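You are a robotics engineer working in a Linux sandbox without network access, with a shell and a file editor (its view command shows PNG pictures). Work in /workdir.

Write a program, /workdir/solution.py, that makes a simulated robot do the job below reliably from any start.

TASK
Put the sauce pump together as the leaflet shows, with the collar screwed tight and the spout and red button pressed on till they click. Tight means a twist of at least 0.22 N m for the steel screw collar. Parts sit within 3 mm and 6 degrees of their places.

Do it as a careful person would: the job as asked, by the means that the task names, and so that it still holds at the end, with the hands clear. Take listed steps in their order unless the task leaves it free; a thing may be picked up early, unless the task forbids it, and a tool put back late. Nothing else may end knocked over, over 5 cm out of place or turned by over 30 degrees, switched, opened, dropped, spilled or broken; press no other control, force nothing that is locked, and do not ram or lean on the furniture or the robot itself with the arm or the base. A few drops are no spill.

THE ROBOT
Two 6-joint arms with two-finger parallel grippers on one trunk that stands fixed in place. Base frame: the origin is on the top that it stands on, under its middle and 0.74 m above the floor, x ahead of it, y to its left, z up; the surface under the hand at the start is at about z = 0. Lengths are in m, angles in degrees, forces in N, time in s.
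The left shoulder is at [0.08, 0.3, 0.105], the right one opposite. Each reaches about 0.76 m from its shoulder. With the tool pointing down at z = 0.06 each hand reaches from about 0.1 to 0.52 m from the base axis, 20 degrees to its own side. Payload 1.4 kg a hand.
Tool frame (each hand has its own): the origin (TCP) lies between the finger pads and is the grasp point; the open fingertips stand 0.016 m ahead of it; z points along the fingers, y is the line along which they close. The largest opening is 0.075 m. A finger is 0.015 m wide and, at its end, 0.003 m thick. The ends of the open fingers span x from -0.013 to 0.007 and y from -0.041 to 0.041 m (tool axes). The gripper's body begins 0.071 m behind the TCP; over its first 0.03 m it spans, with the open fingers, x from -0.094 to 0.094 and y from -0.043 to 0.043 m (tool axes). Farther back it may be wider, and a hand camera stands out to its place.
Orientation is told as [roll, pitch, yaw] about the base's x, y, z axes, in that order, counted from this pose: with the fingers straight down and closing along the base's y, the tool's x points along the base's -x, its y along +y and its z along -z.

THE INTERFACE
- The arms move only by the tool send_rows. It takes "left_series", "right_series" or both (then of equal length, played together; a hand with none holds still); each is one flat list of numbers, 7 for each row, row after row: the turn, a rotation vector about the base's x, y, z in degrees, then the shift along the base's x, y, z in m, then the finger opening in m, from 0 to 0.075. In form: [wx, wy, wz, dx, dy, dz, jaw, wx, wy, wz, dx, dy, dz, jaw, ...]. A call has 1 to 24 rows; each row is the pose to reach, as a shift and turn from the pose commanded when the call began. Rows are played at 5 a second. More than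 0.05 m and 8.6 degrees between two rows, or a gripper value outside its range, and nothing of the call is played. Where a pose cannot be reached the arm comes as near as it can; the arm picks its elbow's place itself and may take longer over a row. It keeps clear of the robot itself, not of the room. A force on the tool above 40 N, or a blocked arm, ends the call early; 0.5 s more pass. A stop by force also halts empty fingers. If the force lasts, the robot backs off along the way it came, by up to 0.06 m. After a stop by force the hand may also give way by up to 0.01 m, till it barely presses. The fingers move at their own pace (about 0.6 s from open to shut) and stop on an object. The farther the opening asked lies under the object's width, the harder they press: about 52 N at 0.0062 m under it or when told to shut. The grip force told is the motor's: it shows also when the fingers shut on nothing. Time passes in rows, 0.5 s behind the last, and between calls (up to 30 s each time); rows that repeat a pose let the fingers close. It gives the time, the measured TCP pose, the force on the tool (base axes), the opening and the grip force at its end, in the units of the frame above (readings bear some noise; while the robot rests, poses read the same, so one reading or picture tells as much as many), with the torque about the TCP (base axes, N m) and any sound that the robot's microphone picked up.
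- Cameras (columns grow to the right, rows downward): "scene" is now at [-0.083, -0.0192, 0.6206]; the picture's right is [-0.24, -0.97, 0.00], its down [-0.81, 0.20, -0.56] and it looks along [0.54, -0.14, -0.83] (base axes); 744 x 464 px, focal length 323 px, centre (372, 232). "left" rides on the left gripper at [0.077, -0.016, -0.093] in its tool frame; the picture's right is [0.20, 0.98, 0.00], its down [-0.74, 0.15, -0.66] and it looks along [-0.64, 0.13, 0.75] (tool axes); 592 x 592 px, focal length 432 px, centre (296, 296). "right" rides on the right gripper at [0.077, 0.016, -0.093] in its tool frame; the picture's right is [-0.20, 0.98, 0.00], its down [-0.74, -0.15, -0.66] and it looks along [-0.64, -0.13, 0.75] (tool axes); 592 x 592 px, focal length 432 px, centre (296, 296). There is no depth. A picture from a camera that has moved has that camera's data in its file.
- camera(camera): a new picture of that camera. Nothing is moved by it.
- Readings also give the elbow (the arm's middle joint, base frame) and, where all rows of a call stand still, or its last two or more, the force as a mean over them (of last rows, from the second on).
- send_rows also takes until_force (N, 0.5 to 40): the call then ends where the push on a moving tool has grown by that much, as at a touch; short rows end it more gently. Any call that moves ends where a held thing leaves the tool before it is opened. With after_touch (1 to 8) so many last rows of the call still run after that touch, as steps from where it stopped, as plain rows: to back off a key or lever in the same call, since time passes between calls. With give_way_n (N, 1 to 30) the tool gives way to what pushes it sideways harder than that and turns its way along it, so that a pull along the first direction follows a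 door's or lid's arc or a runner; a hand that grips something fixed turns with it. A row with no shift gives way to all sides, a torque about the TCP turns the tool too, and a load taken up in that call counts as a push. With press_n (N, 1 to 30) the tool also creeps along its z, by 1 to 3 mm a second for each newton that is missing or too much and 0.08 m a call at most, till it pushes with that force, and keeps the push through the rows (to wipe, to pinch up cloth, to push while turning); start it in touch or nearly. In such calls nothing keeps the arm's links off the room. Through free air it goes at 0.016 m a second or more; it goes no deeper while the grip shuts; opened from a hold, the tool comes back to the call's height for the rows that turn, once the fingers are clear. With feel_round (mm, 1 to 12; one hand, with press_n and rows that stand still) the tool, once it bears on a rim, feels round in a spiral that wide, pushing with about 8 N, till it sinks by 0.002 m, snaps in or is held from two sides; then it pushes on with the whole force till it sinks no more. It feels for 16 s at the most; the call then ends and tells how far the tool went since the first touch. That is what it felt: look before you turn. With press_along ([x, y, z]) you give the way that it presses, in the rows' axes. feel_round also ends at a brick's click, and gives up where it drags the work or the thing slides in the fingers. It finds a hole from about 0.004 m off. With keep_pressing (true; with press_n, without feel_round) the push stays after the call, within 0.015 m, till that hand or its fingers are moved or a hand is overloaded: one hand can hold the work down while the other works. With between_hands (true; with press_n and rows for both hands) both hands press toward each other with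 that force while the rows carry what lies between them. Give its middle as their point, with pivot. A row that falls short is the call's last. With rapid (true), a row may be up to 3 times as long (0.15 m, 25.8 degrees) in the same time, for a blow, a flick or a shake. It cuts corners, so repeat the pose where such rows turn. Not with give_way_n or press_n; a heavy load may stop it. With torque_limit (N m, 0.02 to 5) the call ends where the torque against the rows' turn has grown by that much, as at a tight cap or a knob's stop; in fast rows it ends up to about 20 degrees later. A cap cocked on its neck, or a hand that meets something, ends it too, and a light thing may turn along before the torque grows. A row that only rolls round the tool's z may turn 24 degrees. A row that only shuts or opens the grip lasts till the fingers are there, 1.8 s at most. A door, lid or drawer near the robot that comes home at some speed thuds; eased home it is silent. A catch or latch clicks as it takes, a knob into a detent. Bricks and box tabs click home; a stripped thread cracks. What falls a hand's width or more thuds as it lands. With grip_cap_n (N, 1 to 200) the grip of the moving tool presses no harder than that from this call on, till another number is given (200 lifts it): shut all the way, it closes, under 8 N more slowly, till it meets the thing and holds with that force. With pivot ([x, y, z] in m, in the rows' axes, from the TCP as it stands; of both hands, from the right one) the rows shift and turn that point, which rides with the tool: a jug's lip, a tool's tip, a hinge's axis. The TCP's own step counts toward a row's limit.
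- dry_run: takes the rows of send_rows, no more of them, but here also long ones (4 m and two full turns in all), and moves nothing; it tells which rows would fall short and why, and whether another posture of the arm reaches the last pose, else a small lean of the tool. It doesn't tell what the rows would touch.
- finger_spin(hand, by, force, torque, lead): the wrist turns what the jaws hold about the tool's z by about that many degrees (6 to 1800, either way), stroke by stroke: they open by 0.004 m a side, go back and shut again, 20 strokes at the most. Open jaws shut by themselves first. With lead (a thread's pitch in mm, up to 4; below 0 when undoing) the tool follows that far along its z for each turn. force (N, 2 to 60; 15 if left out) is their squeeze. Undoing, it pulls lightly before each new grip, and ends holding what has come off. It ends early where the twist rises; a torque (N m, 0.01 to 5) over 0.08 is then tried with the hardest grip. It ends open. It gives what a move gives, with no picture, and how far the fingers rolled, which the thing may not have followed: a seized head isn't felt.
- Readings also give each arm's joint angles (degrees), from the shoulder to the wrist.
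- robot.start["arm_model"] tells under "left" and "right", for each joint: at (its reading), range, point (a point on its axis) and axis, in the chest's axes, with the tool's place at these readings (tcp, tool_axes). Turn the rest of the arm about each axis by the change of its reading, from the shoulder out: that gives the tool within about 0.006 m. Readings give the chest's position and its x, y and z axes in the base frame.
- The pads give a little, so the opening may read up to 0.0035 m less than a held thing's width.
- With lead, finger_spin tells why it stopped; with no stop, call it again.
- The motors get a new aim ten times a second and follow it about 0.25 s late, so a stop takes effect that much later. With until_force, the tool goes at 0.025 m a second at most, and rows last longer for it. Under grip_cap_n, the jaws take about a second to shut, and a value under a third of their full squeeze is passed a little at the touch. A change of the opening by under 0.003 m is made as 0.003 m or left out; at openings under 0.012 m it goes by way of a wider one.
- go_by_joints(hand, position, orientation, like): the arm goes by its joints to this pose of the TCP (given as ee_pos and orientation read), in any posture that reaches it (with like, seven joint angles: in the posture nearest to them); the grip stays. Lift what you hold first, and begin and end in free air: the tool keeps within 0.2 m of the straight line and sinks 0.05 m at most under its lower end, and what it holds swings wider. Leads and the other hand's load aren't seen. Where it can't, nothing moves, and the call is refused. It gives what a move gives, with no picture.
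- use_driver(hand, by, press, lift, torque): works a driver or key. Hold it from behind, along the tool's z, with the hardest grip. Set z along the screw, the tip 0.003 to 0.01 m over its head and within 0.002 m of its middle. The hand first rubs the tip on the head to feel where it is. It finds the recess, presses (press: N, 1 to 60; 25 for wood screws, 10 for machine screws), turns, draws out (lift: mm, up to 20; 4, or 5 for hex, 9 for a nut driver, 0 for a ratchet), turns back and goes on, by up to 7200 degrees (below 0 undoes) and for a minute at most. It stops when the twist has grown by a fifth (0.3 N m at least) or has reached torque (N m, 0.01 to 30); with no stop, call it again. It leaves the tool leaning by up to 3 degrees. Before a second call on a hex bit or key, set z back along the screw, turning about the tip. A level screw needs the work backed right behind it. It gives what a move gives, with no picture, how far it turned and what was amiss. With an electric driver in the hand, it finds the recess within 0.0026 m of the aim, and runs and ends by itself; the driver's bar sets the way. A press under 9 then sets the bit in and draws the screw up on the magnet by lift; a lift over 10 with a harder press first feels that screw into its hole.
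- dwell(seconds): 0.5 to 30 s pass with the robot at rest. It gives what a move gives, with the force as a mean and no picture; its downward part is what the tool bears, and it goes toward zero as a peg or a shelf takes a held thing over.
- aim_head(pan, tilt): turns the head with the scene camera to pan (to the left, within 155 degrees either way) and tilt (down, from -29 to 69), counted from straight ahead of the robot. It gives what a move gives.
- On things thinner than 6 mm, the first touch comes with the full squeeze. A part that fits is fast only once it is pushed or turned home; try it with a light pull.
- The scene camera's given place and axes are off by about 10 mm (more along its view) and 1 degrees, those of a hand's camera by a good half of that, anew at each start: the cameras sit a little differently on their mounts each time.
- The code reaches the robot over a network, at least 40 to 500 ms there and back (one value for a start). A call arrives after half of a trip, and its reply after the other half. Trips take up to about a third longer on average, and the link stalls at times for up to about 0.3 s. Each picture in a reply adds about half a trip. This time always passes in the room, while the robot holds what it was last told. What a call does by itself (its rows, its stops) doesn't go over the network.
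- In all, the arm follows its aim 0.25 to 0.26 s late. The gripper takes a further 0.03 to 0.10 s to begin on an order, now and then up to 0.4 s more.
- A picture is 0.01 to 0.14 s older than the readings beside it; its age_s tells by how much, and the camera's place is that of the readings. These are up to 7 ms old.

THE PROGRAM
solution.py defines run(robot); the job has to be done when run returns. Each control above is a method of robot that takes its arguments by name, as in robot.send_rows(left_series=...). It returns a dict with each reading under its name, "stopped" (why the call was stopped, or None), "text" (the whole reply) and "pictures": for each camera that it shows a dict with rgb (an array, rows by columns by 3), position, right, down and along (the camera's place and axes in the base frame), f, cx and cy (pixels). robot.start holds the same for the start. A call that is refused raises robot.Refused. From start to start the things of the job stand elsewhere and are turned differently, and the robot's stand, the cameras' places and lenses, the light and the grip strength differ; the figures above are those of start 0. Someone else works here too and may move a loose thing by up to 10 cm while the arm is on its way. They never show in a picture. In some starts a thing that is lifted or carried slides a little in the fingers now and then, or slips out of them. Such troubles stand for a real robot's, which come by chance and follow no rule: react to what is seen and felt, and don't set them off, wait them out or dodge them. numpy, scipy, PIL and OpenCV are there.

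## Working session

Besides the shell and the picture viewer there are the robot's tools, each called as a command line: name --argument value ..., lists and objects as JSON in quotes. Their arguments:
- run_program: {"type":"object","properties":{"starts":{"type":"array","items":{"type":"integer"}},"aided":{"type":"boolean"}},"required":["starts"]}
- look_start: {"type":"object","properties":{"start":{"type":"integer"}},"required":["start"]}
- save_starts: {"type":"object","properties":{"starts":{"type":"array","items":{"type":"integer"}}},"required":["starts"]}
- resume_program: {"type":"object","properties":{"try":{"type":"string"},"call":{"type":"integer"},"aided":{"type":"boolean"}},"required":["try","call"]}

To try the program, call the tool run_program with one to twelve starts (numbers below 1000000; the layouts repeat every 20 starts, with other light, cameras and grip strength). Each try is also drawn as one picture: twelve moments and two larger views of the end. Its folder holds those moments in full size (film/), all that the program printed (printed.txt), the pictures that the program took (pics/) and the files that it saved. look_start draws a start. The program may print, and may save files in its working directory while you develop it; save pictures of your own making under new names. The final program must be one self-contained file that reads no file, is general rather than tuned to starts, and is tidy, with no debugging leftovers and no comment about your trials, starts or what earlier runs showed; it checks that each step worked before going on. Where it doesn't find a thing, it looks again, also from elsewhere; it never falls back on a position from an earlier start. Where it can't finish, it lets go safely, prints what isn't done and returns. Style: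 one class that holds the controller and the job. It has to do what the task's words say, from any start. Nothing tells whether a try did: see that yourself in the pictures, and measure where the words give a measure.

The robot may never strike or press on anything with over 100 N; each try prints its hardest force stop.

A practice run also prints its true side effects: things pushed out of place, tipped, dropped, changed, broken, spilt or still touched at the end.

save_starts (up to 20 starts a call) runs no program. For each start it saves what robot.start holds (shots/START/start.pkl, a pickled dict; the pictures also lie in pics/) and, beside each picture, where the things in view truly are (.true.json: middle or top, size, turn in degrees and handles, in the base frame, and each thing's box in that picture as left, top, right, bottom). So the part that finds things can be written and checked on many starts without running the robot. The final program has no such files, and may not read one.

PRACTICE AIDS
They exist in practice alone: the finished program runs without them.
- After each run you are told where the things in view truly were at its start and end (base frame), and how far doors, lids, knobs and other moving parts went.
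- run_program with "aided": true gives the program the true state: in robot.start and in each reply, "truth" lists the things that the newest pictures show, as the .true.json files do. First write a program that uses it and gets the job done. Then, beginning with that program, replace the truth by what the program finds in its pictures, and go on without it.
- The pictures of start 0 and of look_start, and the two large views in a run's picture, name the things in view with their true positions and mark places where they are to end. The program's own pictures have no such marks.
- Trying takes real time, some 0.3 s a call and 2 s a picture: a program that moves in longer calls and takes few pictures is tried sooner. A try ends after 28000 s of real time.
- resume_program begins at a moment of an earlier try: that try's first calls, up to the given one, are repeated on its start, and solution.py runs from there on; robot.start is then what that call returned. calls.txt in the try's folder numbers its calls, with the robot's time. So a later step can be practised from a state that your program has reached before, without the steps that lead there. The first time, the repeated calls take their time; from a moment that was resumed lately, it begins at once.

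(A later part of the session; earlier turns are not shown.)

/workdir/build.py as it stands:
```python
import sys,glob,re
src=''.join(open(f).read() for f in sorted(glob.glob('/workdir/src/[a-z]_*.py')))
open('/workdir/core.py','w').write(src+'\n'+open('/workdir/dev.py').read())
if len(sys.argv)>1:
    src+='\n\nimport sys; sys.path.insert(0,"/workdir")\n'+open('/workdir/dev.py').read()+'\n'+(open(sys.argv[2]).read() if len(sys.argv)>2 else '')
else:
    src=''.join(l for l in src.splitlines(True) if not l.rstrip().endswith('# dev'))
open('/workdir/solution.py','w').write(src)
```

```bash
cd /workdir && cat src/g_parts.py src/h_job.py
```

```text
    def take(self, name):
        """Pick a part up. Tells the stopover at which to set it down again, or None if it can go to its seat."""
        for _ in range(5):
            if name not in self.things and not self.seek(name):
                raise RuntimeError(f"the {name} can't be found")
            plan = self.plan(name)
            hand, self.things[name] = plan.hand, plan.start
            self.say('take', name, hand, round(plan.merit, 2), 'lean', round(180 - slant(plan.hold)), plan.stopover is not None and plan.stopover[:2, 3] * 100)  # dev
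            self.park(OTHER[hand])
            self.opening[hand] = gape(name)
            self.misses.append((hand, plan.start @ plan.hold))  # till the part is gripped, or the plan outdated
            starts, ease = self.approaches(hand, name, plan.start @ plan.hold)
            self.travel(hand, starts[ease.argmax()])
            if self.confirm(name, hand):
                break
            if name in self.things:
                self.misses.pop()
        else:
            raise RuntimeError(f"the {name} doesn't show clearly")
        goal = self.things[name] @ plan.hold
        there = self.settle(hand, goal @ pose(-0.008 * Z), within=BLOCKED, step=0.015) < BLOCKED \
            and self.settle(hand, goal, within=0.0012) < 0.004
        width = self.grip(hand, 0, 15 if name == "ball" else 200) if there else 1
        self.tell(hand, 'shut')  # dev
        if abs(width + 0.0015 - span(name, plan.hold)) > 0.004:
            self.grip(hand, gape(name))
            self.withdraw(hand)
            if width < 0.003 and name != "jar":
                self.refute(name, self.things[name])
            raise RuntimeError(f"the {hand} hand missed the {name}")
        self.misses.pop()
        grip = inv(self.tool(hand)) @ self.things.pop(name)
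        grip[1, 3] -= carry(grip, plan.hold[:3, 3])[1]
        if name == "ball":
            grip = pose(carry(grip, middle(name)), BALL_HOLD[:3, :3].T) @ pose(-middle(name))
        self.load = SimpleNamespace(hand=hand, name=name, width=width, grip=grip)
        self.glide(hand, LIFT @ self.tool(hand), 0.012)
        return plan.stopover

    def let_go(self, frame):
        """Open the hand, which leaves its part in this pose, and take it away."""
        load, self.load = self.load, None
        self.things[load.name] = frame
        self.grip(load.hand, min(gape(load.name), load.width + 0.032))
        self.withdraw(load.hand)

    def set_down(self, frame):
        """Carry the held part to a pose on the board and leave it there."""
        hand, goal = self.load.hand, frame @ inv(self.load.grip)
        self.travel(hand, LIFT @ goal)
        self.glide(hand, pose(0.006 * Z) @ goal, 0.01)
        self.glide(hand, pose(-0.002 * Z) @ goal, 0.003)
        self.tell(hand, 'down')  # dev
        self.relax(hand, max(-self.reading[hand + "_contact_force"][2], 0))
        self.tell(hand, 'relaxed')  # dev
        self.let_go(frame)

    def watch(self, hand, spot, other):
        """Have the idle hand look at a spot, clear of the other arm at these joint readings. Tells whether it can."""
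        stands = product(range(-120, 130, 10), range(30, 80, 10), (0.24, 0.27, 0.3, 0.34))
        azimuth, lean, far = np.array(list(stands)).T
        ahead = carry(self.mount[hand], far[:, None] * unit((0, -0.25, 1)))
        tools = pose(spot, tool_turn(azimuth, lean)) @ pose(-ahead)
        across = np.abs(np.sin(np.radians(azimuth - bearing(self.arm(OTHER[hand], other[0])[0][:3, 2]))))
        ease = np.minimum.reduce([self.ease(hand, tools @ pose(0.015 * Z), OPEN, other=joints) for joints in other])
        merit = ease * (0.3 + across) * (0.6 - far) * np.interp(lean, (30, 40, 50, 60, 70), (0.95, 1, 0.95, 0.4, 0.25))
        self.opening[hand] = OPEN
        for best in np.argsort(-merit)[:min(20, np.count_nonzero(merit))]:
            if self.route(hand, tools[best]) is not None:
                self.say('watch', hand, np.round(ease[best], 2), azimuth[best], lean[best], far[best], across[best].round(2))  # dev
                self.travel(hand, tools[best])
                return True
        return False

    def bring(self):
        """Carry the held part over the pump, with the idle hand or else the head looking on."""
        hand, name, held = self.load.hand, self.load.name, inv(self.load.grip)
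        for _ in range(3):
            seats = self.seats(name)
            ease = self.seat_ease(hand, name, seats, held)
            if not ease.any():
                raise RuntimeError(f"the {hand} hand can't bring the {name} to its seat")
            heights = np.array([entry(name) + HOVER, release_height(name, held)])
            tools = seats[:, None] @ pose(heights[:, None] * Z) @ held
            wrist_bend = np.nan_to_num(np.abs(self.solve(hand, tools[:, 0])[:, 4:]).sum(-1))
            tools = tools[(ease * (1 - wrist_bend / 500)).argmax()]
            self.park(OTHER[hand])
            self.travel(hand, tools[0])
            jar = self.things["jar"]
            watched = self.watch(OTHER[hand], carry(jar, (entry(name) + 0.01) * Z), self.solve(hand, tools))
            self.onlookers = hand, OTHER[hand] if watched else "scene"
            self.review([self.look("scene")])
            if same_place("jar", jar, self.things["jar"], 2):
                break

    def held(self):
        """The pose of the held part on the jar."""
        return inv(self.things["jar"]) @ self.tool(self.load.hand) @ self.load.grip

    def aim(self, height, shift=np.zeros(3), tip=np.zeros(3)):
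        """The tool pose that holds the part over its base, with its foot at this height on the jar."""
        name, jar = self.load.name, self.things["jar"]
        mouth = carry(inv(jar) @ self.things[PARTS[name].base], 2 * middle(PARTS[name].base))
        yaw = bearing(self.held()[:3, 0])
        yaw -= wrapped(yaw, PERIOD[name]) if name in PERIOD else 0
        upright = pose((*mouth[:2], height), spin(Z, yaw))
        return jar @ nudged(upright, np.r_[shift, tip], HOLLOW.get(name, 0) * Z) @ inv(self.load.grip)

    def sight(self, first):
        """Fit the held part, the pump and both hands' poses to a picture from each side."""
        name, views = self.load.name, [self.look(camera) for camera in self.onlookers]
        before = self.load.grip, self.things['jar'], self.tool(self.load.hand)  # dev
        if first:
            for view in views:
                if view.camera in SIDE and np.array_equal(self.trim[view.camera], self.calibrated[view.camera]):
                    self.register(view)
            starts = {}, *(self.search(views, [name], {name: self.freedom(name)}, 3) for _ in range(2))
            self.fit(views, [name], (10, 7, 5, 3), {}, starts)
        share = self.fit_pump(views, [name])
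        self.say('sight', 'grip', (self.load.grip - before[0])[:3, 3] * 1000, vector_of(self.load.grip @ inv(before[0])), 'jar', (self.things['jar'] - before[1])[:2, 3] * 1000, 'tool', (self.tool(self.load.hand) - before[2])[:3, 3] * 1000, np.array([[100 * self.shows([v], n)[0] for v in views] for n in ([name], [PARTS[name].base], self.built)]).ravel().astype(int), 'at', self.held()[:3, 3] * 1000)  # dev
        self.snap(views, 'sight_' + name)  # dev
        if share < 0.4 or first and name != "ball" and self.shows(views, [name])[0] < 0.3:
            raise RuntimeError(f"the {name} doesn't show over the pump")

    def steer(self, *aim):
        """Bring the held part to an aim over its base, by looking and correcting."""
        hand, name = self.load.hand, self.load.name
        for count in range(4):
            self.sight(count == 0)
            goal = self.aim(*aim)
            miss = ((goal - self.tool(hand)) @ self.load.grip)[:3, 3]
            if norm(miss[:2]) < 0.0008 and abs(miss[2]) < 0.002:
                return
            left = self.settle(hand, goal, self.load.grip[:3, 3])
            if self.bears(hand):
                raise RuntimeError(f"the {name} meets the pump too early")
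        self.say('steered', round(left * 1000, 1))  # dev
        if left > 0.004:
            raise RuntimeError(f"the {name} can't be brought over its place")

    def lower(self, aims, step, force=0):
        """Take the held part through these aims, in touch. Tells the height that its foot gets to."""
        hand = self.load.hand
        joints = self.line(hand, [self.tool(hand), *(self.aim(*aim) for aim in aims)], step)
        self.press(hand, joints, self.load.grip[:3, 3], force)
        self.tell(hand, 'lower ' + str(self.held()[:3, 3] * 1000) + str(self.held()[:2, 2] * 57.3))  # dev
        return self.held()[2, 3]

    def tilts(self):
        """Ways to lead the held part in by one edge, each a shift and a tip; those that cramp a joint come last."""
        hand, name, ways = self.load.hand, self.load.name, []
        for turn in (0, 110, 220, 330):
            side = spin(Z, turn) @ unit((inv(self.things["jar"]) @ self.tool(hand))[:3, 2] * (-1, -1, 0))
            side = np.sign(side) * (1, 1, 0) if name == "lid" else side
            shift = 0.0025 * side * (-1 if PARTS[name].base in ("piston", "spout") else 1)
            ways.append((shift, (4 if name == "lid" else 7) * unit(np.cross(Z, side))))
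        return sorted(ways, key=lambda way: joint_room(self.solve(hand, self.aim(entry(name), *way))) < 10)

    def insert(self):
        """Start the held part into or onto its base: tipped so that one edge leads, pushed across, set upright."""
        name = self.load.name
        top, touch, rise = entry(name), entry(name) - HOLLOW.get(name, 0), 0.007 if name == "lid" else 0.004
        inside = touch - (0.0035 if name in ("lid", "button") else 0.0055)
        for shift, tip in self.tilts():
            self.steer(top + rise, -shift, tip)
            if name == "lid":  # its corners have to be drawn well across before it goes down
                dip = (touch - 0.0012, -shift, tip), (touch - 0.0022, 2.7 * shift, tip), (touch - 0.0065, 2.3 * shift)
            else:
                dip = (touch - 0.003, -shift, tip), (touch - 0.005, shift, tip), (touch - 0.007, shift)
            height = self.lower([(touch + rise, -shift, tip), *dip, (touch - 0.01,)], 0.002)
            if name in SLENDER and inside < height < touch - 0.002:  # perhaps only the joints' friction holds it back
                height = self.lower([(touch - 0.014,)], 0.002)
            if height < inside:
                return
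            self.lower([(top + 0.01,)], 0.005)
        raise RuntimeError(f"the {name} won't go into its place")

    def push_home(self):
        """Press the held part down ever harder till it clicks."""
        hand, name, clicks = self.load.hand, self.load.name, self.clicks
        joints, point = self.solve(hand, self.aim(PARTS[name].seat)[None]), self.load.grip[:3, 3]
        for force in (6, 12, 16, 20, 25, 30, 35):
            self.press(hand, joints.repeat(3, 0), point, force)
            self.tell(hand, f'push {force} {self.held()[:3, 3] * 1000}')  # dev
            if self.clicks > clicks:
                break
        self.relax(hand)
        if self.clicks == clicks:
            raise RuntimeError(f"the {name} doesn't click")

    def inspect(self, name):
        """Look at a part that has just been let go, and count it as loose if it isn't in its place.

        The ball and the spring end out of sight in the barrel. That both are in shows in how high the piston stands.
        """
        views = [self.look(camera) for camera in self.onlookers]
        self.fit_pump(views, [], {name: SEAT_SPREAD})
        self.read_label(views)
        (share, count), frame = self.shows(views, [name]), inv(self.things["jar"]) @ self.things[name]
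        self.say('inspect', name, round(share, 2), count, frame[:3, 3] * 1000, slant(frame).round(1), 'label', round(self.label_vote, 2))  # dev
        self.snap(views, 'inspect_' + name)  # dev
        missing = count > 30 and share < 0.3
        astray = abs(frame[2, 3] - PARTS[name].seat) > 0.0028 or slant(frame) > (2.5 if name == "lid" else 6)
        without_ball = {name: np.r_[-2 * middle("ball"), 0, 0, 0]}
        sunk = name == "piston" and self.shows(views, [name], without_ball)[0] > share + 0.1
        if missing or sunk or astray and share > 0.5:
            self.built.remove(name)
            if missing:
                del self.things[name]
            raise RuntimeError(f"the {name} isn't in its place")

    def sink(self, depth):
        """Lower the held part till its foot is at this height; where it catches, try again a little to each side."""
        for side in (0 * X, X, -X, Y, -Y):
            goal = depth, 0.002 * side
            height = self.lower([(self.held()[2, 3], 0.002 * side), goal], 0.004)
            if 0.004 < height - depth < 0.01:  # perhaps only the joints' friction holds it back
                height = self.lower([goal], 0.004, 3)
                self.relax(self.load.hand)
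            if height < depth + 0.005:
                return
            self.lower([(height + 0.005,)], 0.005)
        raise RuntimeError(f"the {self.load.name} is stuck above its place")

    def seat(self):
        """Put the held part, which hangs over the pump, into its place and let it go."""
        hand, name = self.load.hand, self.load.name
        height = PARTS[name].seat + THREAD * (name == "collar")
        depth = max(height - 0.0015, release_height(name, inv(self.load.grip)) * (name in ("ball", *SLENDER)))
        if name == "ball":
            self.steer(depth + 0.005)
        else:
            self.insert()
        if name == "collar":
            self.steer(entry("ball") + 0.005)
        if name in ("spout", "button"):
            self.push_home()
        else:
            self.sink(depth)
        held = inv(self.load.grip)
        self.built.append(name)
        self.let_go(self.aim(height) @ self.load.grip)
        if name in ("lid", "barrel", "piston"):
            self.inspect(name)
        if name == "spout":
            self.align(hand, held)

    def align(self, hand, held):
        """See that the seated spout points to the label's side; if it doesn't, take it like this again and turn it."""
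        for _ in range(4):
            views, spreads = [self.look(camera) for camera in self.onlookers], {"spout": np.r_[np.zeros(5), 4]}
            self.fit(views, ["spout"], (5, 3), spreads, [{}, self.search(views, ["spout"], spreads, 2, 100)])
            self.fit_pump(views, [], {"spout": SEAT_SPREAD / 2})
            spout, point = self.things["spout"], inv(held)[:3, 3]
            miss = bearing((inv(self.things["jar"]) @ spout)[:3, 0])
            self.say('align', round(miss, 1), round(self.shows(views, ['spout'])[0], 2), (inv(self.things['jar']) @ spout)[:3, 3] * 1000)  # dev
            self.snap(views, 'align')  # dev
            if abs(miss) < 2.5:
                return
            self.glide(hand, spout @ held @ pose(-0.008 * Z), 0.015)
            self.settle(hand, spout @ held)
            self.grip(hand, 0)
            self.things["spout"] = spout @ turned(Z, -miss)
            self.press(hand, self.line(hand, [spout @ held, self.things["spout"] @ held], 0.005, 2), point)
            self.grip(hand, gape("spout"))
            self.withdraw(hand)
        print("The spout doesn't point straight to the label's side.")

    def stroke(self):
        """The hand that can turn the collar farthest at a time, and its holds along that clockwise stroke."""
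        (grid, liking), options = holds("collar"), []
        grid, liking = grid[:, ::3], liking[:, ::3]
        for hand in SIDE:
            tools = pose(self.things["collar"][:3, 3]) @ grid
            ease = np.minimum(*(self.ease(hand, step, OPEN, ("collar",)) for step in (tools, tools @ BACK_OFF)))
            for count in range(4, 13):
                merit = np.min([np.roll(ease, step, 0) for step in range(count)], 0) * liking ** 3 * count
                first, kind = np.unravel_index(merit.argmax(), merit.shape)
                options.append((merit.max(), hand, grid[first - np.arange(count), kind]))
        merit, hand, stroke = max(options, key=lambda option: option[0])
        self.say('stroke', hand, round(merit, 1), len(stroke), round(180 - slant(stroke[0])))  # dev
        if merit <= 0:
            raise RuntimeError("no hand can turn the collar")
        return hand, stroke

    def twist(self, hand, tools):
        """Turn the gripped collar along these tool poses, row by row once it resists. Tells whether it has come tight.

        Bearing down keeps the jar from turning along, up to a twist that is still safe for the thread.
        """
        point, joints = carry(inv(tools[0]), self.things["collar"][:3, 3]), self.line(hand, tools, 0.005, 4)
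        self.press(hand, joints[:1].repeat(2, 0), point, 9)
        self.tell(hand, 'idle')  # dev
        if self.reading[hand + "_wrist_torque"][2] < TIGHT / 2:
            self.press(hand, joints, point, 9, torque_limit=TIGHT / 2)
            self.tell(hand, 'twist')  # dev
        twists = [0, 0]
        for row in joints[norm(joints - self.joints(hand), axis=1).argmin() + 1:]:
            self.press(hand, row[None].repeat(2, 0), point, 12)
            twists.append(self.reading[hand + "_wrist_torque"][2])
            if min(twists[-2:]) > TIGHT:
                break
        if twists[2:]: self.say('steps', np.round(np.array(twists[2:]) * 100))  # dev
        self.relax(hand)
        return min(twists[-2:]) > TIGHT

    def screw(self):
        """Screw the collar down stroke by stroke till it is tight."""
        hand, stroke = self.stroke()
        self.park(OTHER[hand])
        self.opening[hand], tight = OPEN, False
        self.travel(hand, pose(self.things["collar"][:3, 3]) @ stroke[0] @ BACK_OFF)
        self.register(self.look(hand))
        for _ in range(30):
            view = self.look(hand)
            self.find_pump([view], 0.002, 4)
            self.fit_pump([view], [], dict.fromkeys(self.built, np.zeros(6)) | {"collar": np.r_[0.001 * Z, 0, 0, 0]})
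            above = (inv(self.things["jar"]) @ self.things["collar"])[2, 3] - PARTS["collar"].seat
            self.say('screw', round(self.shows([view], self.built)[0], 2), round(self.shows([view], ['collar'])[0], 2), round(above * 1000, 1), self.things['jar'][:2, 3] * 1000, round(bearing(self.things['jar'][:3, 0]), 1))  # dev
            self.snap([view], 'screw')  # dev
            if self.shows([view], ["collar"])[0] < 0.35:
                break
            tools = pose(self.things["collar"][:3, 3]) @ stroke
            self.settle(hand, tools[0], within=0.0012)
            self.grip(hand, 0)
            try:
                tight = self.twist(hand, tools)
            finally:
                self.grip(hand, OPEN)
            self.things["collar"] = pose(-min(above, PITCH * len(stroke) / 36) * Z) @ self.things["collar"]
            if tight:
                break
            self.play(hand, self.solve(hand, tools[::-1]))
        self.withdraw(hand)
        self.park(hand)
        self.find_pump([self.look("scene")], 0.005, 15)
        if not tight or above > THREAD / 2:
            raise RuntimeError("the collar isn't screwed home")
        lid_turn = wrapped(bearing((inv(self.things["jar"]) @ self.things["lid"])[:3, 0]), 180)
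        self.things["jar"] = self.things["jar"] @ turned(Z, lid_turn + LID_PLAY)

    def stand_jar(self):
        """See that the jar stands level and well on the board, where both hands can work on it."""
        for count in range(4):
            jar = self.things.get("jar")
            if jar is not None and slant(jar) < 2 and board_edge(self.things["board"], jar[:3, 3])[0] > 0.032 \
                    and (count or self.failures or norm(jar[:2, 3] - WORK_PLACE) < 0.16):
                self.built.append("jar")
                return
            self.set_down(self.take("jar"))
            self.park(*SIDE)
            self.find("jar", [self.look("scene")])
        raise RuntimeError("the jar doesn't stand well")

    def add(self, name):
        """Do what is left of one step of the leaflet."""
        if not self.things:
            self.survey()
        if name == "jar":
            self.stand_jar()
        for _ in range(4):
            if name not in self.built:
                stopover = None if self.load else self.take(name)
                if stopover is None:
                    self.bring()
                    self.seat()
                else:
                    self.set_down(stopover)
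                    if name in TOPPLED and slant(stopover) > 1:
                        del self.things[name]
        if name not in self.built:
            raise RuntimeError(f"no hold suits the {name}")
        if name == "collar":
            self.screw()

    def put_aside(self):
        """Set the held part down wherever there is room, upright if that can be."""
        hand, name, held = self.load.hand, self.load.name, inv(self.load.grip)
        frames = np.array(list(self.stopovers(name, self.tool(hand)[:2, 3], True))).reshape(-1, 1, 4, 4)
        frames = (frames @ turned(Z, np.arange(0, 360, PERIOD.get(name, 30)))).reshape(-1, 4, 4)
        tools = pose(0.004 * Z) @ frames @ held
        ease = np.minimum(*(self.ease(hand, step, gape(name), (name,)) for step in (tools, tools @ BACK_OFF)))
        if not ease.any():
            raise RuntimeError(f"there is no place for the {name}")
        self.set_down(frames[(ease * np.where(slant(frames) < 1, 1, 0.5 if name in SLENDER else 0.01)).argmax()])

    def lift_off(self):
        """Lift the held part till it is clear of the pump, if it is in or on it."""
        height = entry(self.load.name) + HOVER if self.built else 0
        for _ in range(5):
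            if self.built and norm(self.held()[:2, 3]) < 0.025 and self.held()[2, 3] < height - 0.005:
                self.glide(self.load.hand, self.aim(height), 0.008)

    def recover(self):
        """Get clear after a trouble, and see what has changed."""
        if self.load:
            self.lift_off()
        self.park(*SIDE)
        self.review([self.look("scene")])
        if self.load and (self.failures > 1 or self.load.name == "jar"):
            self.put_aside()

    def leave(self):
        """Put down what is still held, and take the hands out of the way."""
        if self.load:
            self.lift_off()
            self.put_aside()
        self.park(*SIDE)

    def persist(self, name, step):
        """Try one step of the job till it is done. Tells whether it is."""
        for self.failures in range(8):
            try:
                if self.failures:
                    self.recover()
                step()
                self.mark(name)  # dev
                return True
            except (RuntimeError, ValueError, LookupError, cv2.error, self.robot.Refused) as trouble:
                print(f"Trouble with the {name}: {trouble}")
                self.say('TROUBLE', name, trouble, '' if isinstance(trouble, RuntimeError) else __import__('traceback').format_exc())  # dev
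                self.mark(f'trouble_{self.robot.n}')  # dev
        return False

    def build(self):
        """Do the whole job, and leave the hands empty and clear."""
        self.raise_arms()
        left = list(PARTS)
        while left and self.persist(left[0], partial(self.add, left[0])):
            left.pop(0)
        if not self.persist("hands", self.leave):
            left.append("getting the hands clear")
        print("Not done: " + ", ".join(left) if left else "The pump is put together.")


def run(robot):
    PumpBuilder(robot).build()
```

```bash
cd /workdir && python3 build.py && awk 'length>120' solution.py | wc -l; grep -n 'dev\b\|self.say\|self.tell\|self.snap\|self.mark\|self.note\|open(' solution.py | head; wc solution.py; python3 -c "import solution" && python3 -m pyflakes solution.py 2>/dev/null; cp solution.py solution_048.py.bak; cp -r src src_048
```

```text
0
  2072  13561 110610 solution.py
```

run_program --starts '[1025,1026,1027,1028,1029,1030]' --aided false

```text
start 1025: the program ran to its end; ended at 765 s after 408 calls; force stops 0; side effects: none; picture: runs/048_start1025/film.png
truly, at the start (base frame, m): steel pump jar middle [0.221, 0.039, 0.068], turned -96.0 degrees; black pump lid middle [0.406, 0.172, 0.029], turned -164.0 degrees; white pump barrel middle [0.366, 0.373, 0.065], turned -64.0 degrees; steel valve ball middle [0.259, 0.154, 0.03], turned -88.0 degrees; steel spring middle [0.426, 0.357, 0.04], turned 96.0 degrees; blue piston middle [0.51, -0.152, 0.034], turned 26.0 degrees; steel screw collar middle [0.366, -0.238, 0.025], turned 167.0 degrees; black pump spout middle [0.236, -0.255, 0.029], turned 116.0 degrees; red push button middle [0.227, -0.113, 0.02], turned 99.0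 degrees; ball rest middle [0.259, 0.154, 0.018], turned -88.0 degrees; green prep board middle [0.338, 0.006, 0.006], turned -88.0 degrees; sauce pump leaflet middle [0.611, -0.045, 0.133], turned -90.0 degrees
truly, at the end (base frame, m): steel pump jar middle [0.271, 0.011, 0.068], turned -3.0 degrees; black pump lid middle [0.271, 0.011, 0.133], turned 175.0 degrees; blue piston middle [0.271, 0.011, 0.17], turned 81.0 degrees; steel screw collar middle [0.271, 0.011, 0.15], turned -150.0 degrees; black pump spout middle [0.269, -0.02, 0.213], turned -5.0 degrees; red push button middle [0.271, 0.011, 0.23], turned 133.0 degrees; ball rest middle [0.259, 0.155, 0.017], turned -88.0 degrees; green prep board middle [0.338, 0.006, 0.006], turned -88.0 degrees
The pump is put together.

start 1026: the program ran to its end; ended at 759 s after 425 calls; force stops 0; side effects: none; picture: runs/048_start1026/film.png
truly, at the start (base frame, m): steel pump jar middle [0.381, -0.237, 0.068], turned -178.0 degrees; black pump lid middle [0.335, 0.155, 0.029], turned -90.0 degrees; white pump barrel middle [0.395, 0.325, 0.065], turned -24.0 degrees; steel valve ball middle [0.215, 0.14, 0.03], turned -90.0 degrees; steel spring middle [0.32, 0.367, 0.04], turned -167.0 degrees; blue piston middle [0.389, -0.009, 0.052], turned -79.0 degrees; steel screw collar middle [0.148, -0.045, 0.021], turned 92.0 degrees; black pump spout middle [0.281, -0.368, 0.029], turned 5.0 degrees; red push button middle [0.215, 0.193, 0.02], turned 179.0 degrees; ball rest middle [0.215, 0.14, 0.018], turned -90.0 degrees; sauce pump leaflet middle [0.56, -0.01, 0.133], turned -90.0 degrees; green prep board middle [0.29, -0.01, 0.006], turned -90.0 degrees
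truly, at the end (base frame, m): steel pump jar middle [0.324, -0.099, 0.068], turned 146.0 degrees; black pump lid middle [0.324, -0.099, 0.133], turned 144.0 degrees; blue piston middle [0.323, -0.099, 0.17], turned -67.0 degrees; steel screw collar middle [0.324, -0.099, 0.15], turned 166.0 degrees; black pump spout middle [0.34, -0.073, 0.213], turned 147.0 degrees; red push button middle [0.323, -0.099, 0.23], turned -146.0 degrees; ball rest middle [0.216, 0.14, 0.017], turned -90.0 degrees; green prep board middle [0.29, -0.01, 0.006], turned -90.0 degrees
The pump is put together.

start 1027: the program ran to its end; ended at 1123 s after 483 calls; force stops 0; side effects: none; picture: runs/048_start1027/film.png
truly, at the start (base frame, m): steel pump jar middle [0.179, -0.092, 0.068], turned -175.0 degrees; black pump lid middle [0.358, 0.046, 0.029], turned -84.0 degrees; white pump barrel middle [0.328, 0.166, 0.065], turned -55.0 degrees; steel valve ball middle [0.215, 0.04, 0.03], turned -90.0 degrees; steel spring middle [0.458, 0.155, 0.011], turned -90.0 degrees; blue piston middle [0.46, -0.069, 0.031], turned -128.0 degrees; steel screw collar middle [0.303, -0.437, 0.025], turned 20.0 degrees; red push button middle [0.152, -0.214, 0.016], turned 140.0 degrees; green prep board middle [0.29, -0.11, 0.006], turned -90.0 degrees; sauce pump leaflet middle [0.567, -0.1, 0.133], turned -93.0 degrees; ball rest middle [0.215, 0.04, 0.018], turned -90.0 degrees
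truly, at the end (base frame, m): steel pump jar middle [0.286, -0.11, 0.068], turned 113.0 degrees; black pump lid middle [0.286, -0.111, 0.133], turned -69.0 degrees; blue piston middle [0.286, -0.11, 0.17], turned -156.0 degrees; steel screw collar middle [0.286, -0.111, 0.15], turned 77.0 degrees; black pump spout middle [0.315, -0.099, 0.213], turned 112.0 degrees; red push button middle [0.286, -0.11, 0.23], turned 147.0 degrees; green prep board middle [0.29, -0.11, 0.006], turned -90.0 degrees; sauce pump leaflet middle [0.567, -0.1, 0.133], turned -93.0 degrees; ball rest middle [0.216, 0.04, 0.017], turned -90.0 degrees
The pump is put together.

start 1028: the program ran to its end; ended at 842 s after 441 calls; force stops 0; side effects: none; picture: runs/048_start1028/film.png
truly, at the start (base frame, m): steel pump jar middle [0.144, -0.034, 0.066], turned 46.0 degrees; black pump lid middle [0.335, 0.105, 0.029], turned -90.0 degrees; white pump barrel middle [0.178, 0.179, 0.065], turned -28.0 degrees; steel valve ball middle [0.215, 0.09, 0.03], turned -90.0 degrees; steel spring middle [0.281, 0.316, 0.04], turned -54.0 degrees; blue piston middle [0.328, -0.214, 0.052], turned -95.0 degrees; steel screw collar middle [0.398, -0.324, 0.025], turned 144.0 degrees; black pump spout middle [0.292, -0.39, 0.029], turned 56.0 degrees; red push button middle [0.278, -0.023, 0.02], turned 29.0 degrees; green prep board middle [0.29, -0.06, 0.006], turned -90.0 degrees; ball rest middle [0.215, 0.09, 0.018], turned -90.0 degrees; sauce pump leaflet middle [0.546, 0.023, 0.133], turned -86.0 degrees
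truly, at the end (base frame, m): steel pump jar middle [0.349, -0.111, 0.068], turned -3.0 degrees; black pump lid middle [0.349, -0.111, 0.133], turned 175.0 degrees; blue piston middle [0.348, -0.112, 0.17], turned -112.0 degrees; steel screw collar middle [0.349, -0.111, 0.15], turned 158.0 degrees; black pump spout middle [0.347, -0.143, 0.213], turned -2.0 degrees; red push button middle [0.348, -0.112, 0.23], turned 67.0 degrees; ball rest middle [0.215, 0.09, 0.018], turned -90.0 degrees; green prep board middle [0.29, -0.06, 0.006], turned -90.0 degrees; sauce pump leaflet middle [0.546, 0.023, 0.133], turned -86.0 degrees
The pump is put together.

start 1029: the program ran to its end; ended at 870 s after 424 calls; force stops 0; side effects: none; picture: runs/048_start1029/film.png
truly, at the start (base frame, m): steel pump jar middle [0.279, -0.129, 0.068], turned -155.0 degrees; black pump lid middle [0.401, 0.158, 0.029], turned 158.0 degrees; white pump barrel middle [0.452, 0.285, 0.065], turned 146.0 degrees; steel valve ball middle [0.265, 0.14, 0.03], turned -90.0 degrees; steel spring middle [0.177, 0.192, 0.011], turned 87.0 degrees; blue piston middle [0.465, 0.058, 0.052], turned -103.0 degrees; steel screw collar middle [0.196, 0.008, 0.021], turned 141.0 degrees; black pump spout middle [0.231, -0.341, 0.029], turned -11.0 degrees; red push button middle [0.345, -0.282, 0.02], turned 166.0 degrees; ball rest middle [0.265, 0.14, 0.018], turned -90.0 degrees; green prep board middle [0.34, -0.01, 0.006], turned -90.0 degrees; sauce pump leaflet middle [0.604, -0.022, 0.133], turned -92.0 degrees
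truly, at the end (base frame, m): steel pump jar middle [0.279, -0.129, 0.068], turned -157.0 degrees; black pump lid middle [0.279, -0.129, 0.133], turned 21.0 degrees; blue piston middle [0.279, -0.129, 0.17], turned -169.0 degrees; steel screw collar middle [0.279, -0.129, 0.15], turned -153.0 degrees; black pump spout middle [0.268, -0.101, 0.213], turned -158.0 degrees; red push button middle [0.279, -0.129, 0.23], turned -162.0 degrees; ball rest middle [0.265, 0.142, 0.017], turned -90.0 degrees; green prep board middle [0.34, -0.01, 0.006], turned -90.0 degrees
The pump is put together.

start 1030: the program ran to its end; ended at 828 s after 385 calls; force stops 0; side effects: none; picture: runs/048_start1030/film.png
truly, at the start (base frame, m): steel pump jar middle [0.31, -0.01, 0.068], turned -90.0 degrees; black pump lid middle [0.424, 0.192, 0.029], turned -107.0 degrees; white pump barrel middle [0.448, 0.306, 0.065], turned 61.0 degrees; steel valve ball middle [0.265, 0.14, 0.03], turned -90.0 degrees; steel spring middle [0.214, 0.07, 0.04], turned 158.0 degrees; blue piston middle [0.455, 0.041, 0.052], turned 158.0 degrees; steel screw collar middle [0.375, -0.233, 0.025], turned 19.0 degrees; black pump spout middle [0.319, -0.377, 0.029], turned -26.0 degrees; red push button middle [0.224, -0.137, 0.02], turned -34.0 degrees; ball rest middle [0.265, 0.14, 0.018], turned -90.0 degrees; green prep board middle [0.34, -0.01, 0.006], turned -90.0 degrees; sauce pump leaflet middle [0.61, -0.01, 0.133], turned -90.0 degrees
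truly, at the end (base frame, m): steel pump jar middle [0.305, -0.005, 0.068], turned -98.0 degrees; black pump lid middle [0.305, -0.005, 0.133], turned -99.0 degrees; blue piston middle [0.304, -0.005, 0.17], turned 131.0 degrees; steel screw collar middle [0.305, -0.005, 0.15], turned 49.0 degrees; black pump spout middle [0.274, 0.0, 0.213], turned -99.0 degrees; red push button middle [0.304, -0.005, 0.23], turned -63.0 degrees; ball rest middle [0.266, 0.142, 0.018], turned -90.0 degrees; green prep board middle [0.34, -0.01, 0.006], turned -90.0 degrees
The pump is put together.
```

View /workdir/runs/048_start1027/film.png

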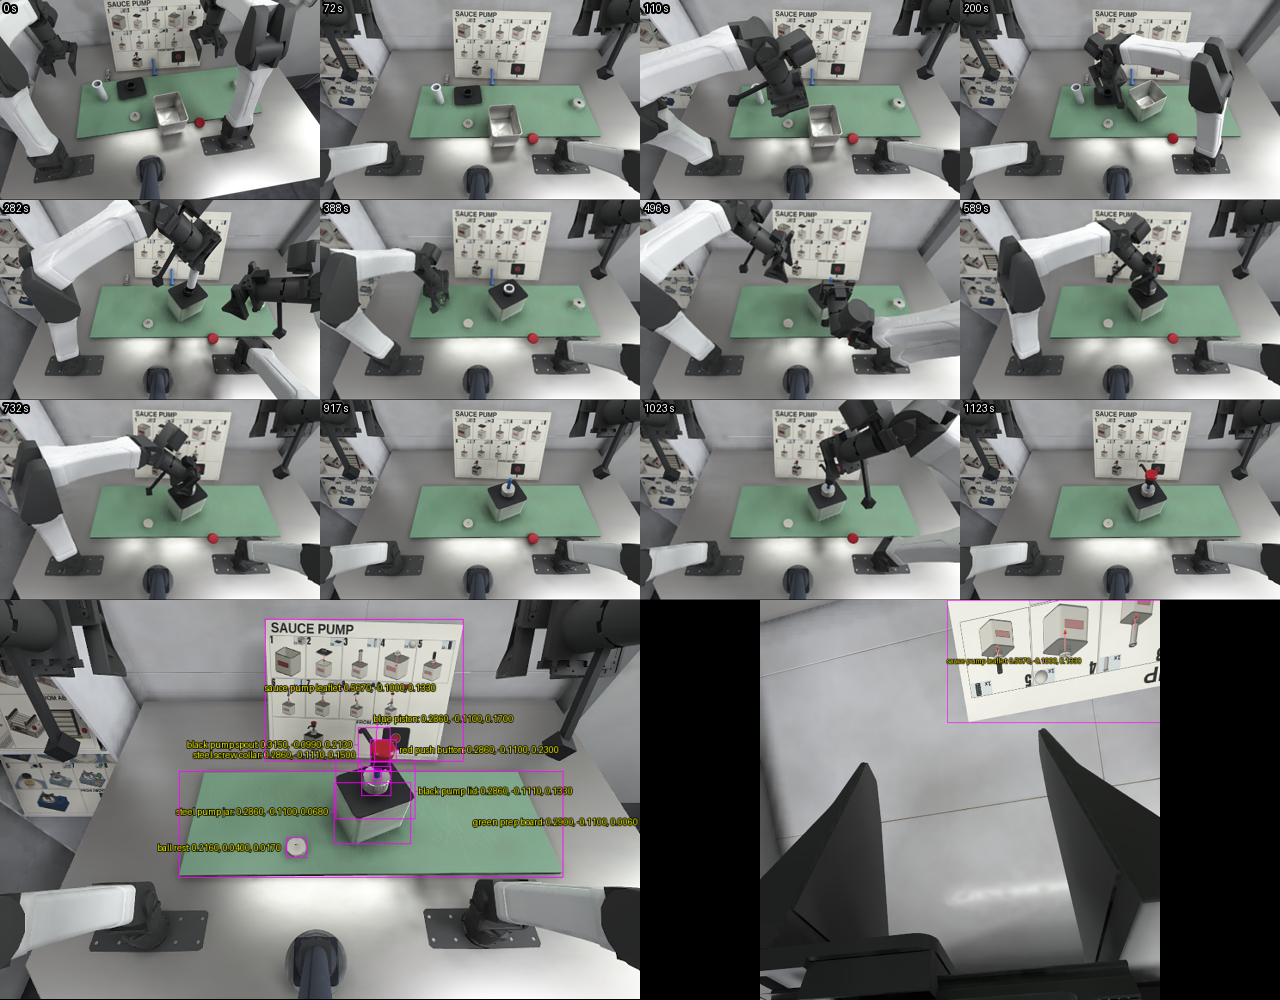

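```bash
cd /workdir; for d in runs/048_*; do echo $d; cat $d/printed.txt; done; ls runs/048_start1027; head -5 runs/048_start1027/calls.txt
```

```text
runs/048_start1025
The pump is put together.
runs/048_start1026
The pump is put together.
runs/048_start1027
The pump is put together.
runs/048_start1028
The pump is put together.
runs/048_start1029
The pump is put together.
runs/048_start1030
The pump is put together.
calls.txt
film
film.png
pics
printed.txt
solution.py
1 2.0 s send_rows
2 4.2 s send_rows
3 6.3 s send_rows
4 8.6 s send_rows
5 10.2 s aim_head
```

run_program --starts '[1031,1032,1033,1034,1035,1036]' --aided false

```text
start 1031: the program ran to its end; ended at 749 s after 410 calls; force stops 0; side effects: none; picture: runs/049_start1031/film.png
truly, at the start (base frame, m): steel pump jar middle [0.215, -0.038, 0.068], turned 101.0 degrees; black pump lid middle [0.39, -0.072, 0.029], turned 95.0 degrees; white pump barrel middle [0.349, 0.162, 0.065], turned 38.0 degrees; steel valve ball middle [0.261, 0.07, 0.03], turned -90.0 degrees; steel spring middle [0.401, 0.259, 0.04], turned -178.0 degrees; blue piston middle [0.449, -0.232, 0.052], turned 69.0 degrees; steel screw collar middle [0.464, -0.353, 0.025], turned 59.0 degrees; black pump spout middle [0.325, -0.419, 0.029], turned 71.0 degrees; red push button middle [0.222, -0.304, 0.02], turned -112.0 degrees; green prep board middle [0.336, -0.08, 0.006], turned -90.0 degrees; ball rest middle [0.261, 0.07, 0.018], turned -90.0 degrees; sauce pump leaflet middle [0.609, -0.065, 0.133], turned -88.0 degrees
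truly, at the end (base frame, m): steel pump jar middle [0.269, -0.067, 0.068], turned 84.0 degrees; black pump lid middle [0.268, -0.066, 0.133], turned 84.0 degrees; blue piston middle [0.268, -0.067, 0.17], turned 101.0 degrees; steel screw collar middle [0.268, -0.066, 0.15], turned 90.0 degrees; black pump spout middle [0.299, -0.07, 0.213], turned 84.0 degrees; red push button middle [0.268, -0.067, 0.23], turned -90.0 degrees; green prep board middle [0.336, -0.08, 0.006], turned -90.0 degrees; ball rest middle [0.261, 0.072, 0.017], turned -90.0 degrees
The pump is put together.

start 1032: the program ran to its end; ended at 775 s after 378 calls; force stops 0; side effects: none; picture: runs/049_start1032/film.png
truly, at the start (base frame, m): steel pump jar middle [0.219, -0.047, 0.068], turned -162.0 degrees; black pump lid middle [0.393, 0.083, 0.029], turned -87.0 degrees; white pump barrel middle [0.343, 0.293, 0.065], turned -53.0 degrees; steel valve ball middle [0.213, 0.076, 0.03], turned -88.0 degrees; steel spring middle [0.258, 0.157, 0.04], turned -154.0 degrees; blue piston middle [0.395, -0.014, 0.052], turned -44.0 degrees; steel screw collar middle [0.322, -0.369, 0.025], turned 108.0 degrees; red push button middle [0.422, -0.328, 0.02], turned -53.0 degrees; green prep board middle [0.293, -0.071, 0.006], turned -88.0 degrees; sauce pump leaflet middle [0.56, -0.06, 0.133], turned -90.0 degrees; ball rest middle [0.213, 0.076, 0.018], turned -88.0 degrees
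truly, at the end (base frame, m): steel pump jar middle [0.219, -0.047, 0.068], turned -163.0 degrees; black pump lid middle [0.219, -0.047, 0.133], turned -165.0 degrees; blue piston middle [0.219, -0.047, 0.17], turned -50.0 degrees; steel screw collar middle [0.219, -0.047, 0.15], turned 151.0 degrees; black pump spout middle [0.209, -0.017, 0.213], turned -162.0 degrees; red push button middle [0.219, -0.047, 0.23], turned 6.0 degrees; ball rest middle [0.213, 0.076, 0.017], turned -88.0 degrees; green prep board middle [0.293, -0.071, 0.006], turned -88.0 degrees; sauce pump leaflet middle [0.56, -0.06, 0.133], turned -90.0 degrees
The pump is put together.

start 1033: the program ran to its end; ended at 739 s after 403 calls; force stops 0; side effects: none; picture: runs/049_start1033/film.png
truly, at the start (base frame, m): steel pump jar middle [0.211, 0.011, 0.068], turned 109.0 degrees; black pump lid middle [0.396, -0.132, 0.029], turned -164.0 degrees; white pump barrel middle [0.491, 0.274, 0.048], turned 168.0 degrees; steel valve ball middle [0.251, 0.123, 0.03], turned -87.0 degrees; steel spring middle [0.351, 0.321, 0.04], turned 126.0 degrees; blue piston middle [0.376, 0.047, 0.052], turned -37.0 degrees; steel screw collar middle [0.447, -0.299, 0.025], turned -25.0 degrees; black pump spout middle [0.313, -0.284, 0.029], turned -167.0 degrees; red push button middle [0.244, -0.144, 0.02], turned 30.0 degrees; ball rest middle [0.251, 0.123, 0.018], turned -87.0 degrees; sauce pump leaflet middle [0.601, 0.081, 0.133], turned -88.0 degrees; green prep board middle [0.332, -0.023, 0.006], turned -87.0 degrees
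truly, at the end (base frame, m): steel pump jar middle [0.277, 0.0, 0.068], turned -3.0 degrees; black pump lid middle [0.277, 0.0, 0.133], turned 175.0 degrees; blue piston middle [0.277, 0.001, 0.17], turned -2.0 degrees; steel screw collar middle [0.277, 0.0, 0.15], turned 10.0 degrees; black pump spout middle [0.275, -0.03, 0.213], turned -3.0 degrees; red push button middle [0.277, 0.001, 0.23], turned 67.0 degrees; ball rest middle [0.251, 0.125, 0.017], turned -87.0 degrees; sauce pump leaflet middle [0.601, 0.081, 0.133], turned -88.0 degrees; green prep board middle [0.332, -0.023, 0.006], turned -87.0 degrees
The pump is put together.

start 1034: the program ran to its end; ended at 734 s after 405 calls; force stops 0; side effects: none; picture: runs/049_start1034/film.png
truly, at the start (base frame, m): steel pump jar middle [0.223, -0.048, 0.068], turned -89.0 degrees; black pump lid middle [0.345, 0.122, 0.029], turned -89.0 degrees; white pump barrel middle [0.287, 0.227, 0.065], turned -168.0 degrees; steel valve ball middle [0.225, 0.104, 0.03], turned -89.0 degrees; steel spring middle [0.22, 0.164, 0.04], turned 73.0 degrees; blue piston middle [0.329, -0.241, 0.052], turned -111.0 degrees; steel screw collar middle [0.381, -0.312, 0.025], turned -135.0 degrees; black pump spout middle [0.185, -0.338, 0.029], turned -130.0 degrees; red push button middle [0.191, -0.152, 0.02], turned -68.0 degrees; ball rest middle [0.225, 0.104, 0.018], turned -89.0 degrees; green prep board middle [0.304, -0.045, 0.006], turned -89.0 degrees; sauce pump leaflet middle [0.559, 0.024, 0.133], turned -89.0 degrees
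truly, at the end (base frame, m): steel pump jar middle [0.221, -0.049, 0.068], turned -92.0 degrees; black pump lid middle [0.221, -0.049, 0.133], turned -94.0 degrees; blue piston middle [0.221, -0.05, 0.17], turned -75.0 degrees; steel screw collar middle [0.221, -0.049, 0.15], turned -101.0 degrees; black pump spout middle [0.191, -0.048, 0.213], turned -94.0 degrees; red push button middle [0.221, -0.05, 0.23], turned -110.0 degrees; ball rest middle [0.225, 0.104, 0.017], turned -89.0 degrees; green prep board middle [0.304, -0.044, 0.006], turned -89.0 degrees
The pump is put together.

start 1035: the program ran to its end; ended at 369 s after 232 calls; force stops 0; side effects: none; picture: runs/049_start1035/film.png
truly, at the start (base frame, m): steel pump jar middle [0.249, -0.023, 0.068], turned -16.0 degrees; black pump lid middle [0.358, 0.223, 0.029], turned 179.0 degrees; white pump barrel middle [0.347, 0.392, 0.065], turned -145.0 degrees; steel valve ball middle [0.255, 0.194, 0.03], turned -87.0 degrees; steel spring middle [0.444, 0.396, 0.04], turned 49.0 degrees; blue piston middle [0.404, 0.1, 0.052], turned -31.0 degrees; steel screw collar middle [0.286, -0.149, 0.025], turned -40.0 degrees; black pump spout middle [0.31, -0.241, 0.029], turned -62.0 degrees; red push button middle [0.206, -0.132, 0.016], turned 88.0 degrees; ball rest middle [0.255, 0.194, 0.018], turned -87.0 degrees; green prep board middle [0.336, 0.047, 0.006], turned -87.0 degrees; sauce pump leaflet middle [0.6, 0.036, 0.133], turned -90.0 degrees
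truly, at the end (base frame, m): steel pump jar middle [0.249, -0.023, 0.068], turned -16.0 degrees; black pump lid middle [0.413, -0.017, 0.029], turned -180.0 degrees; white pump barrel middle [0.347, 0.392, 0.065], turned -145.0 degrees; steel valve ball middle [0.255, 0.194, 0.03], turned -87.0 degrees; steel spring middle [0.444, 0.396, 0.04], turned 49.0 degrees; blue piston middle [0.404, 0.1, 0.052], turned -31.0 degrees; steel screw collar middle [0.286, -0.149, 0.025], turned -40.0 degrees; black pump spout middle [0.31, -0.241, 0.029], turned -62.0 degrees; red push button middle [0.206, -0.132, 0.016], turned 88.0 degrees; ball rest middle [0.255, 0.194, 0.018], turned -87.0 degrees; green prep board middle [0.336, 0.047, 0.006], turned -87.0 degrees
Trouble with the lid: the lid doesn't show over the pump
Trouble with the lid: the lid doesn't show over the pump
Trouble with the lid: the lid doesn't show over the pump
Trouble with the lid: the lid doesn't show over the pump
Trouble with the lid: the lid doesn't show over the pump
Trouble with the lid: the lid doesn't show over the pump
Trouble with the lid: the lid doesn't show over the pump
Trouble with the lid: the lid doesn't show over the pump
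Not done: lid, barrel, ball, spring, piston, collar, spout, button

start 1036: the program ran to its end; ended at 738 s after 422 calls; force stops 0; side effects: none; picture: runs/049_start1036/film.png
truly, at the start (base frame, m): steel pump jar middle [0.322, -0.08, 0.068], turned -52.0 degrees; black pump lid middle [0.396, 0.087, 0.029], turned 158.0 degrees; white pump barrel middle [0.401, 0.294, 0.065], turned -69.0 degrees; steel valve ball middle [0.265, 0.09, 0.03], turned -90.0 degrees; steel spring middle [0.215, 0.134, 0.04], turned 18.0 degrees; blue piston middle [0.44, -0.181, 0.052], turned -54.0 degrees; steel screw collar middle [0.37, -0.391, 0.025], turned 122.0 degrees; black pump spout middle [0.173, -0.338, 0.02], turned -115.0 degrees; red push button middle [0.203, -0.161, 0.016], turned 31.0 degrees; ball rest middle [0.265, 0.09, 0.018], turned -90.0 degrees; green prep board middle [0.34, -0.06, 0.006], turned -90.0 degrees; sauce pump leaflet middle [0.611, 0.07, 0.133], turned -84.0 degrees
truly, at the end (base frame, m): steel pump jar middle [0.322, -0.079, 0.068], turned -53.0 degrees; black pump lid middle [0.322, -0.079, 0.133], turned 126.0 degrees; blue piston middle [0.322, -0.079, 0.17], turned -45.0 degrees; steel screw collar middle [0.322, -0.079, 0.15], turned 149.0 degrees; black pump spout middle [0.297, -0.098, 0.213], turned -53.0 degrees; red push button middle [0.322, -0.079, 0.23], turned -68.0 degrees; ball rest middle [0.266, 0.09, 0.017], turned -90.0 degrees; green prep board middle [0.34, -0.06, 0.006], turned -90.0 degrees
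The pump is put together.
```

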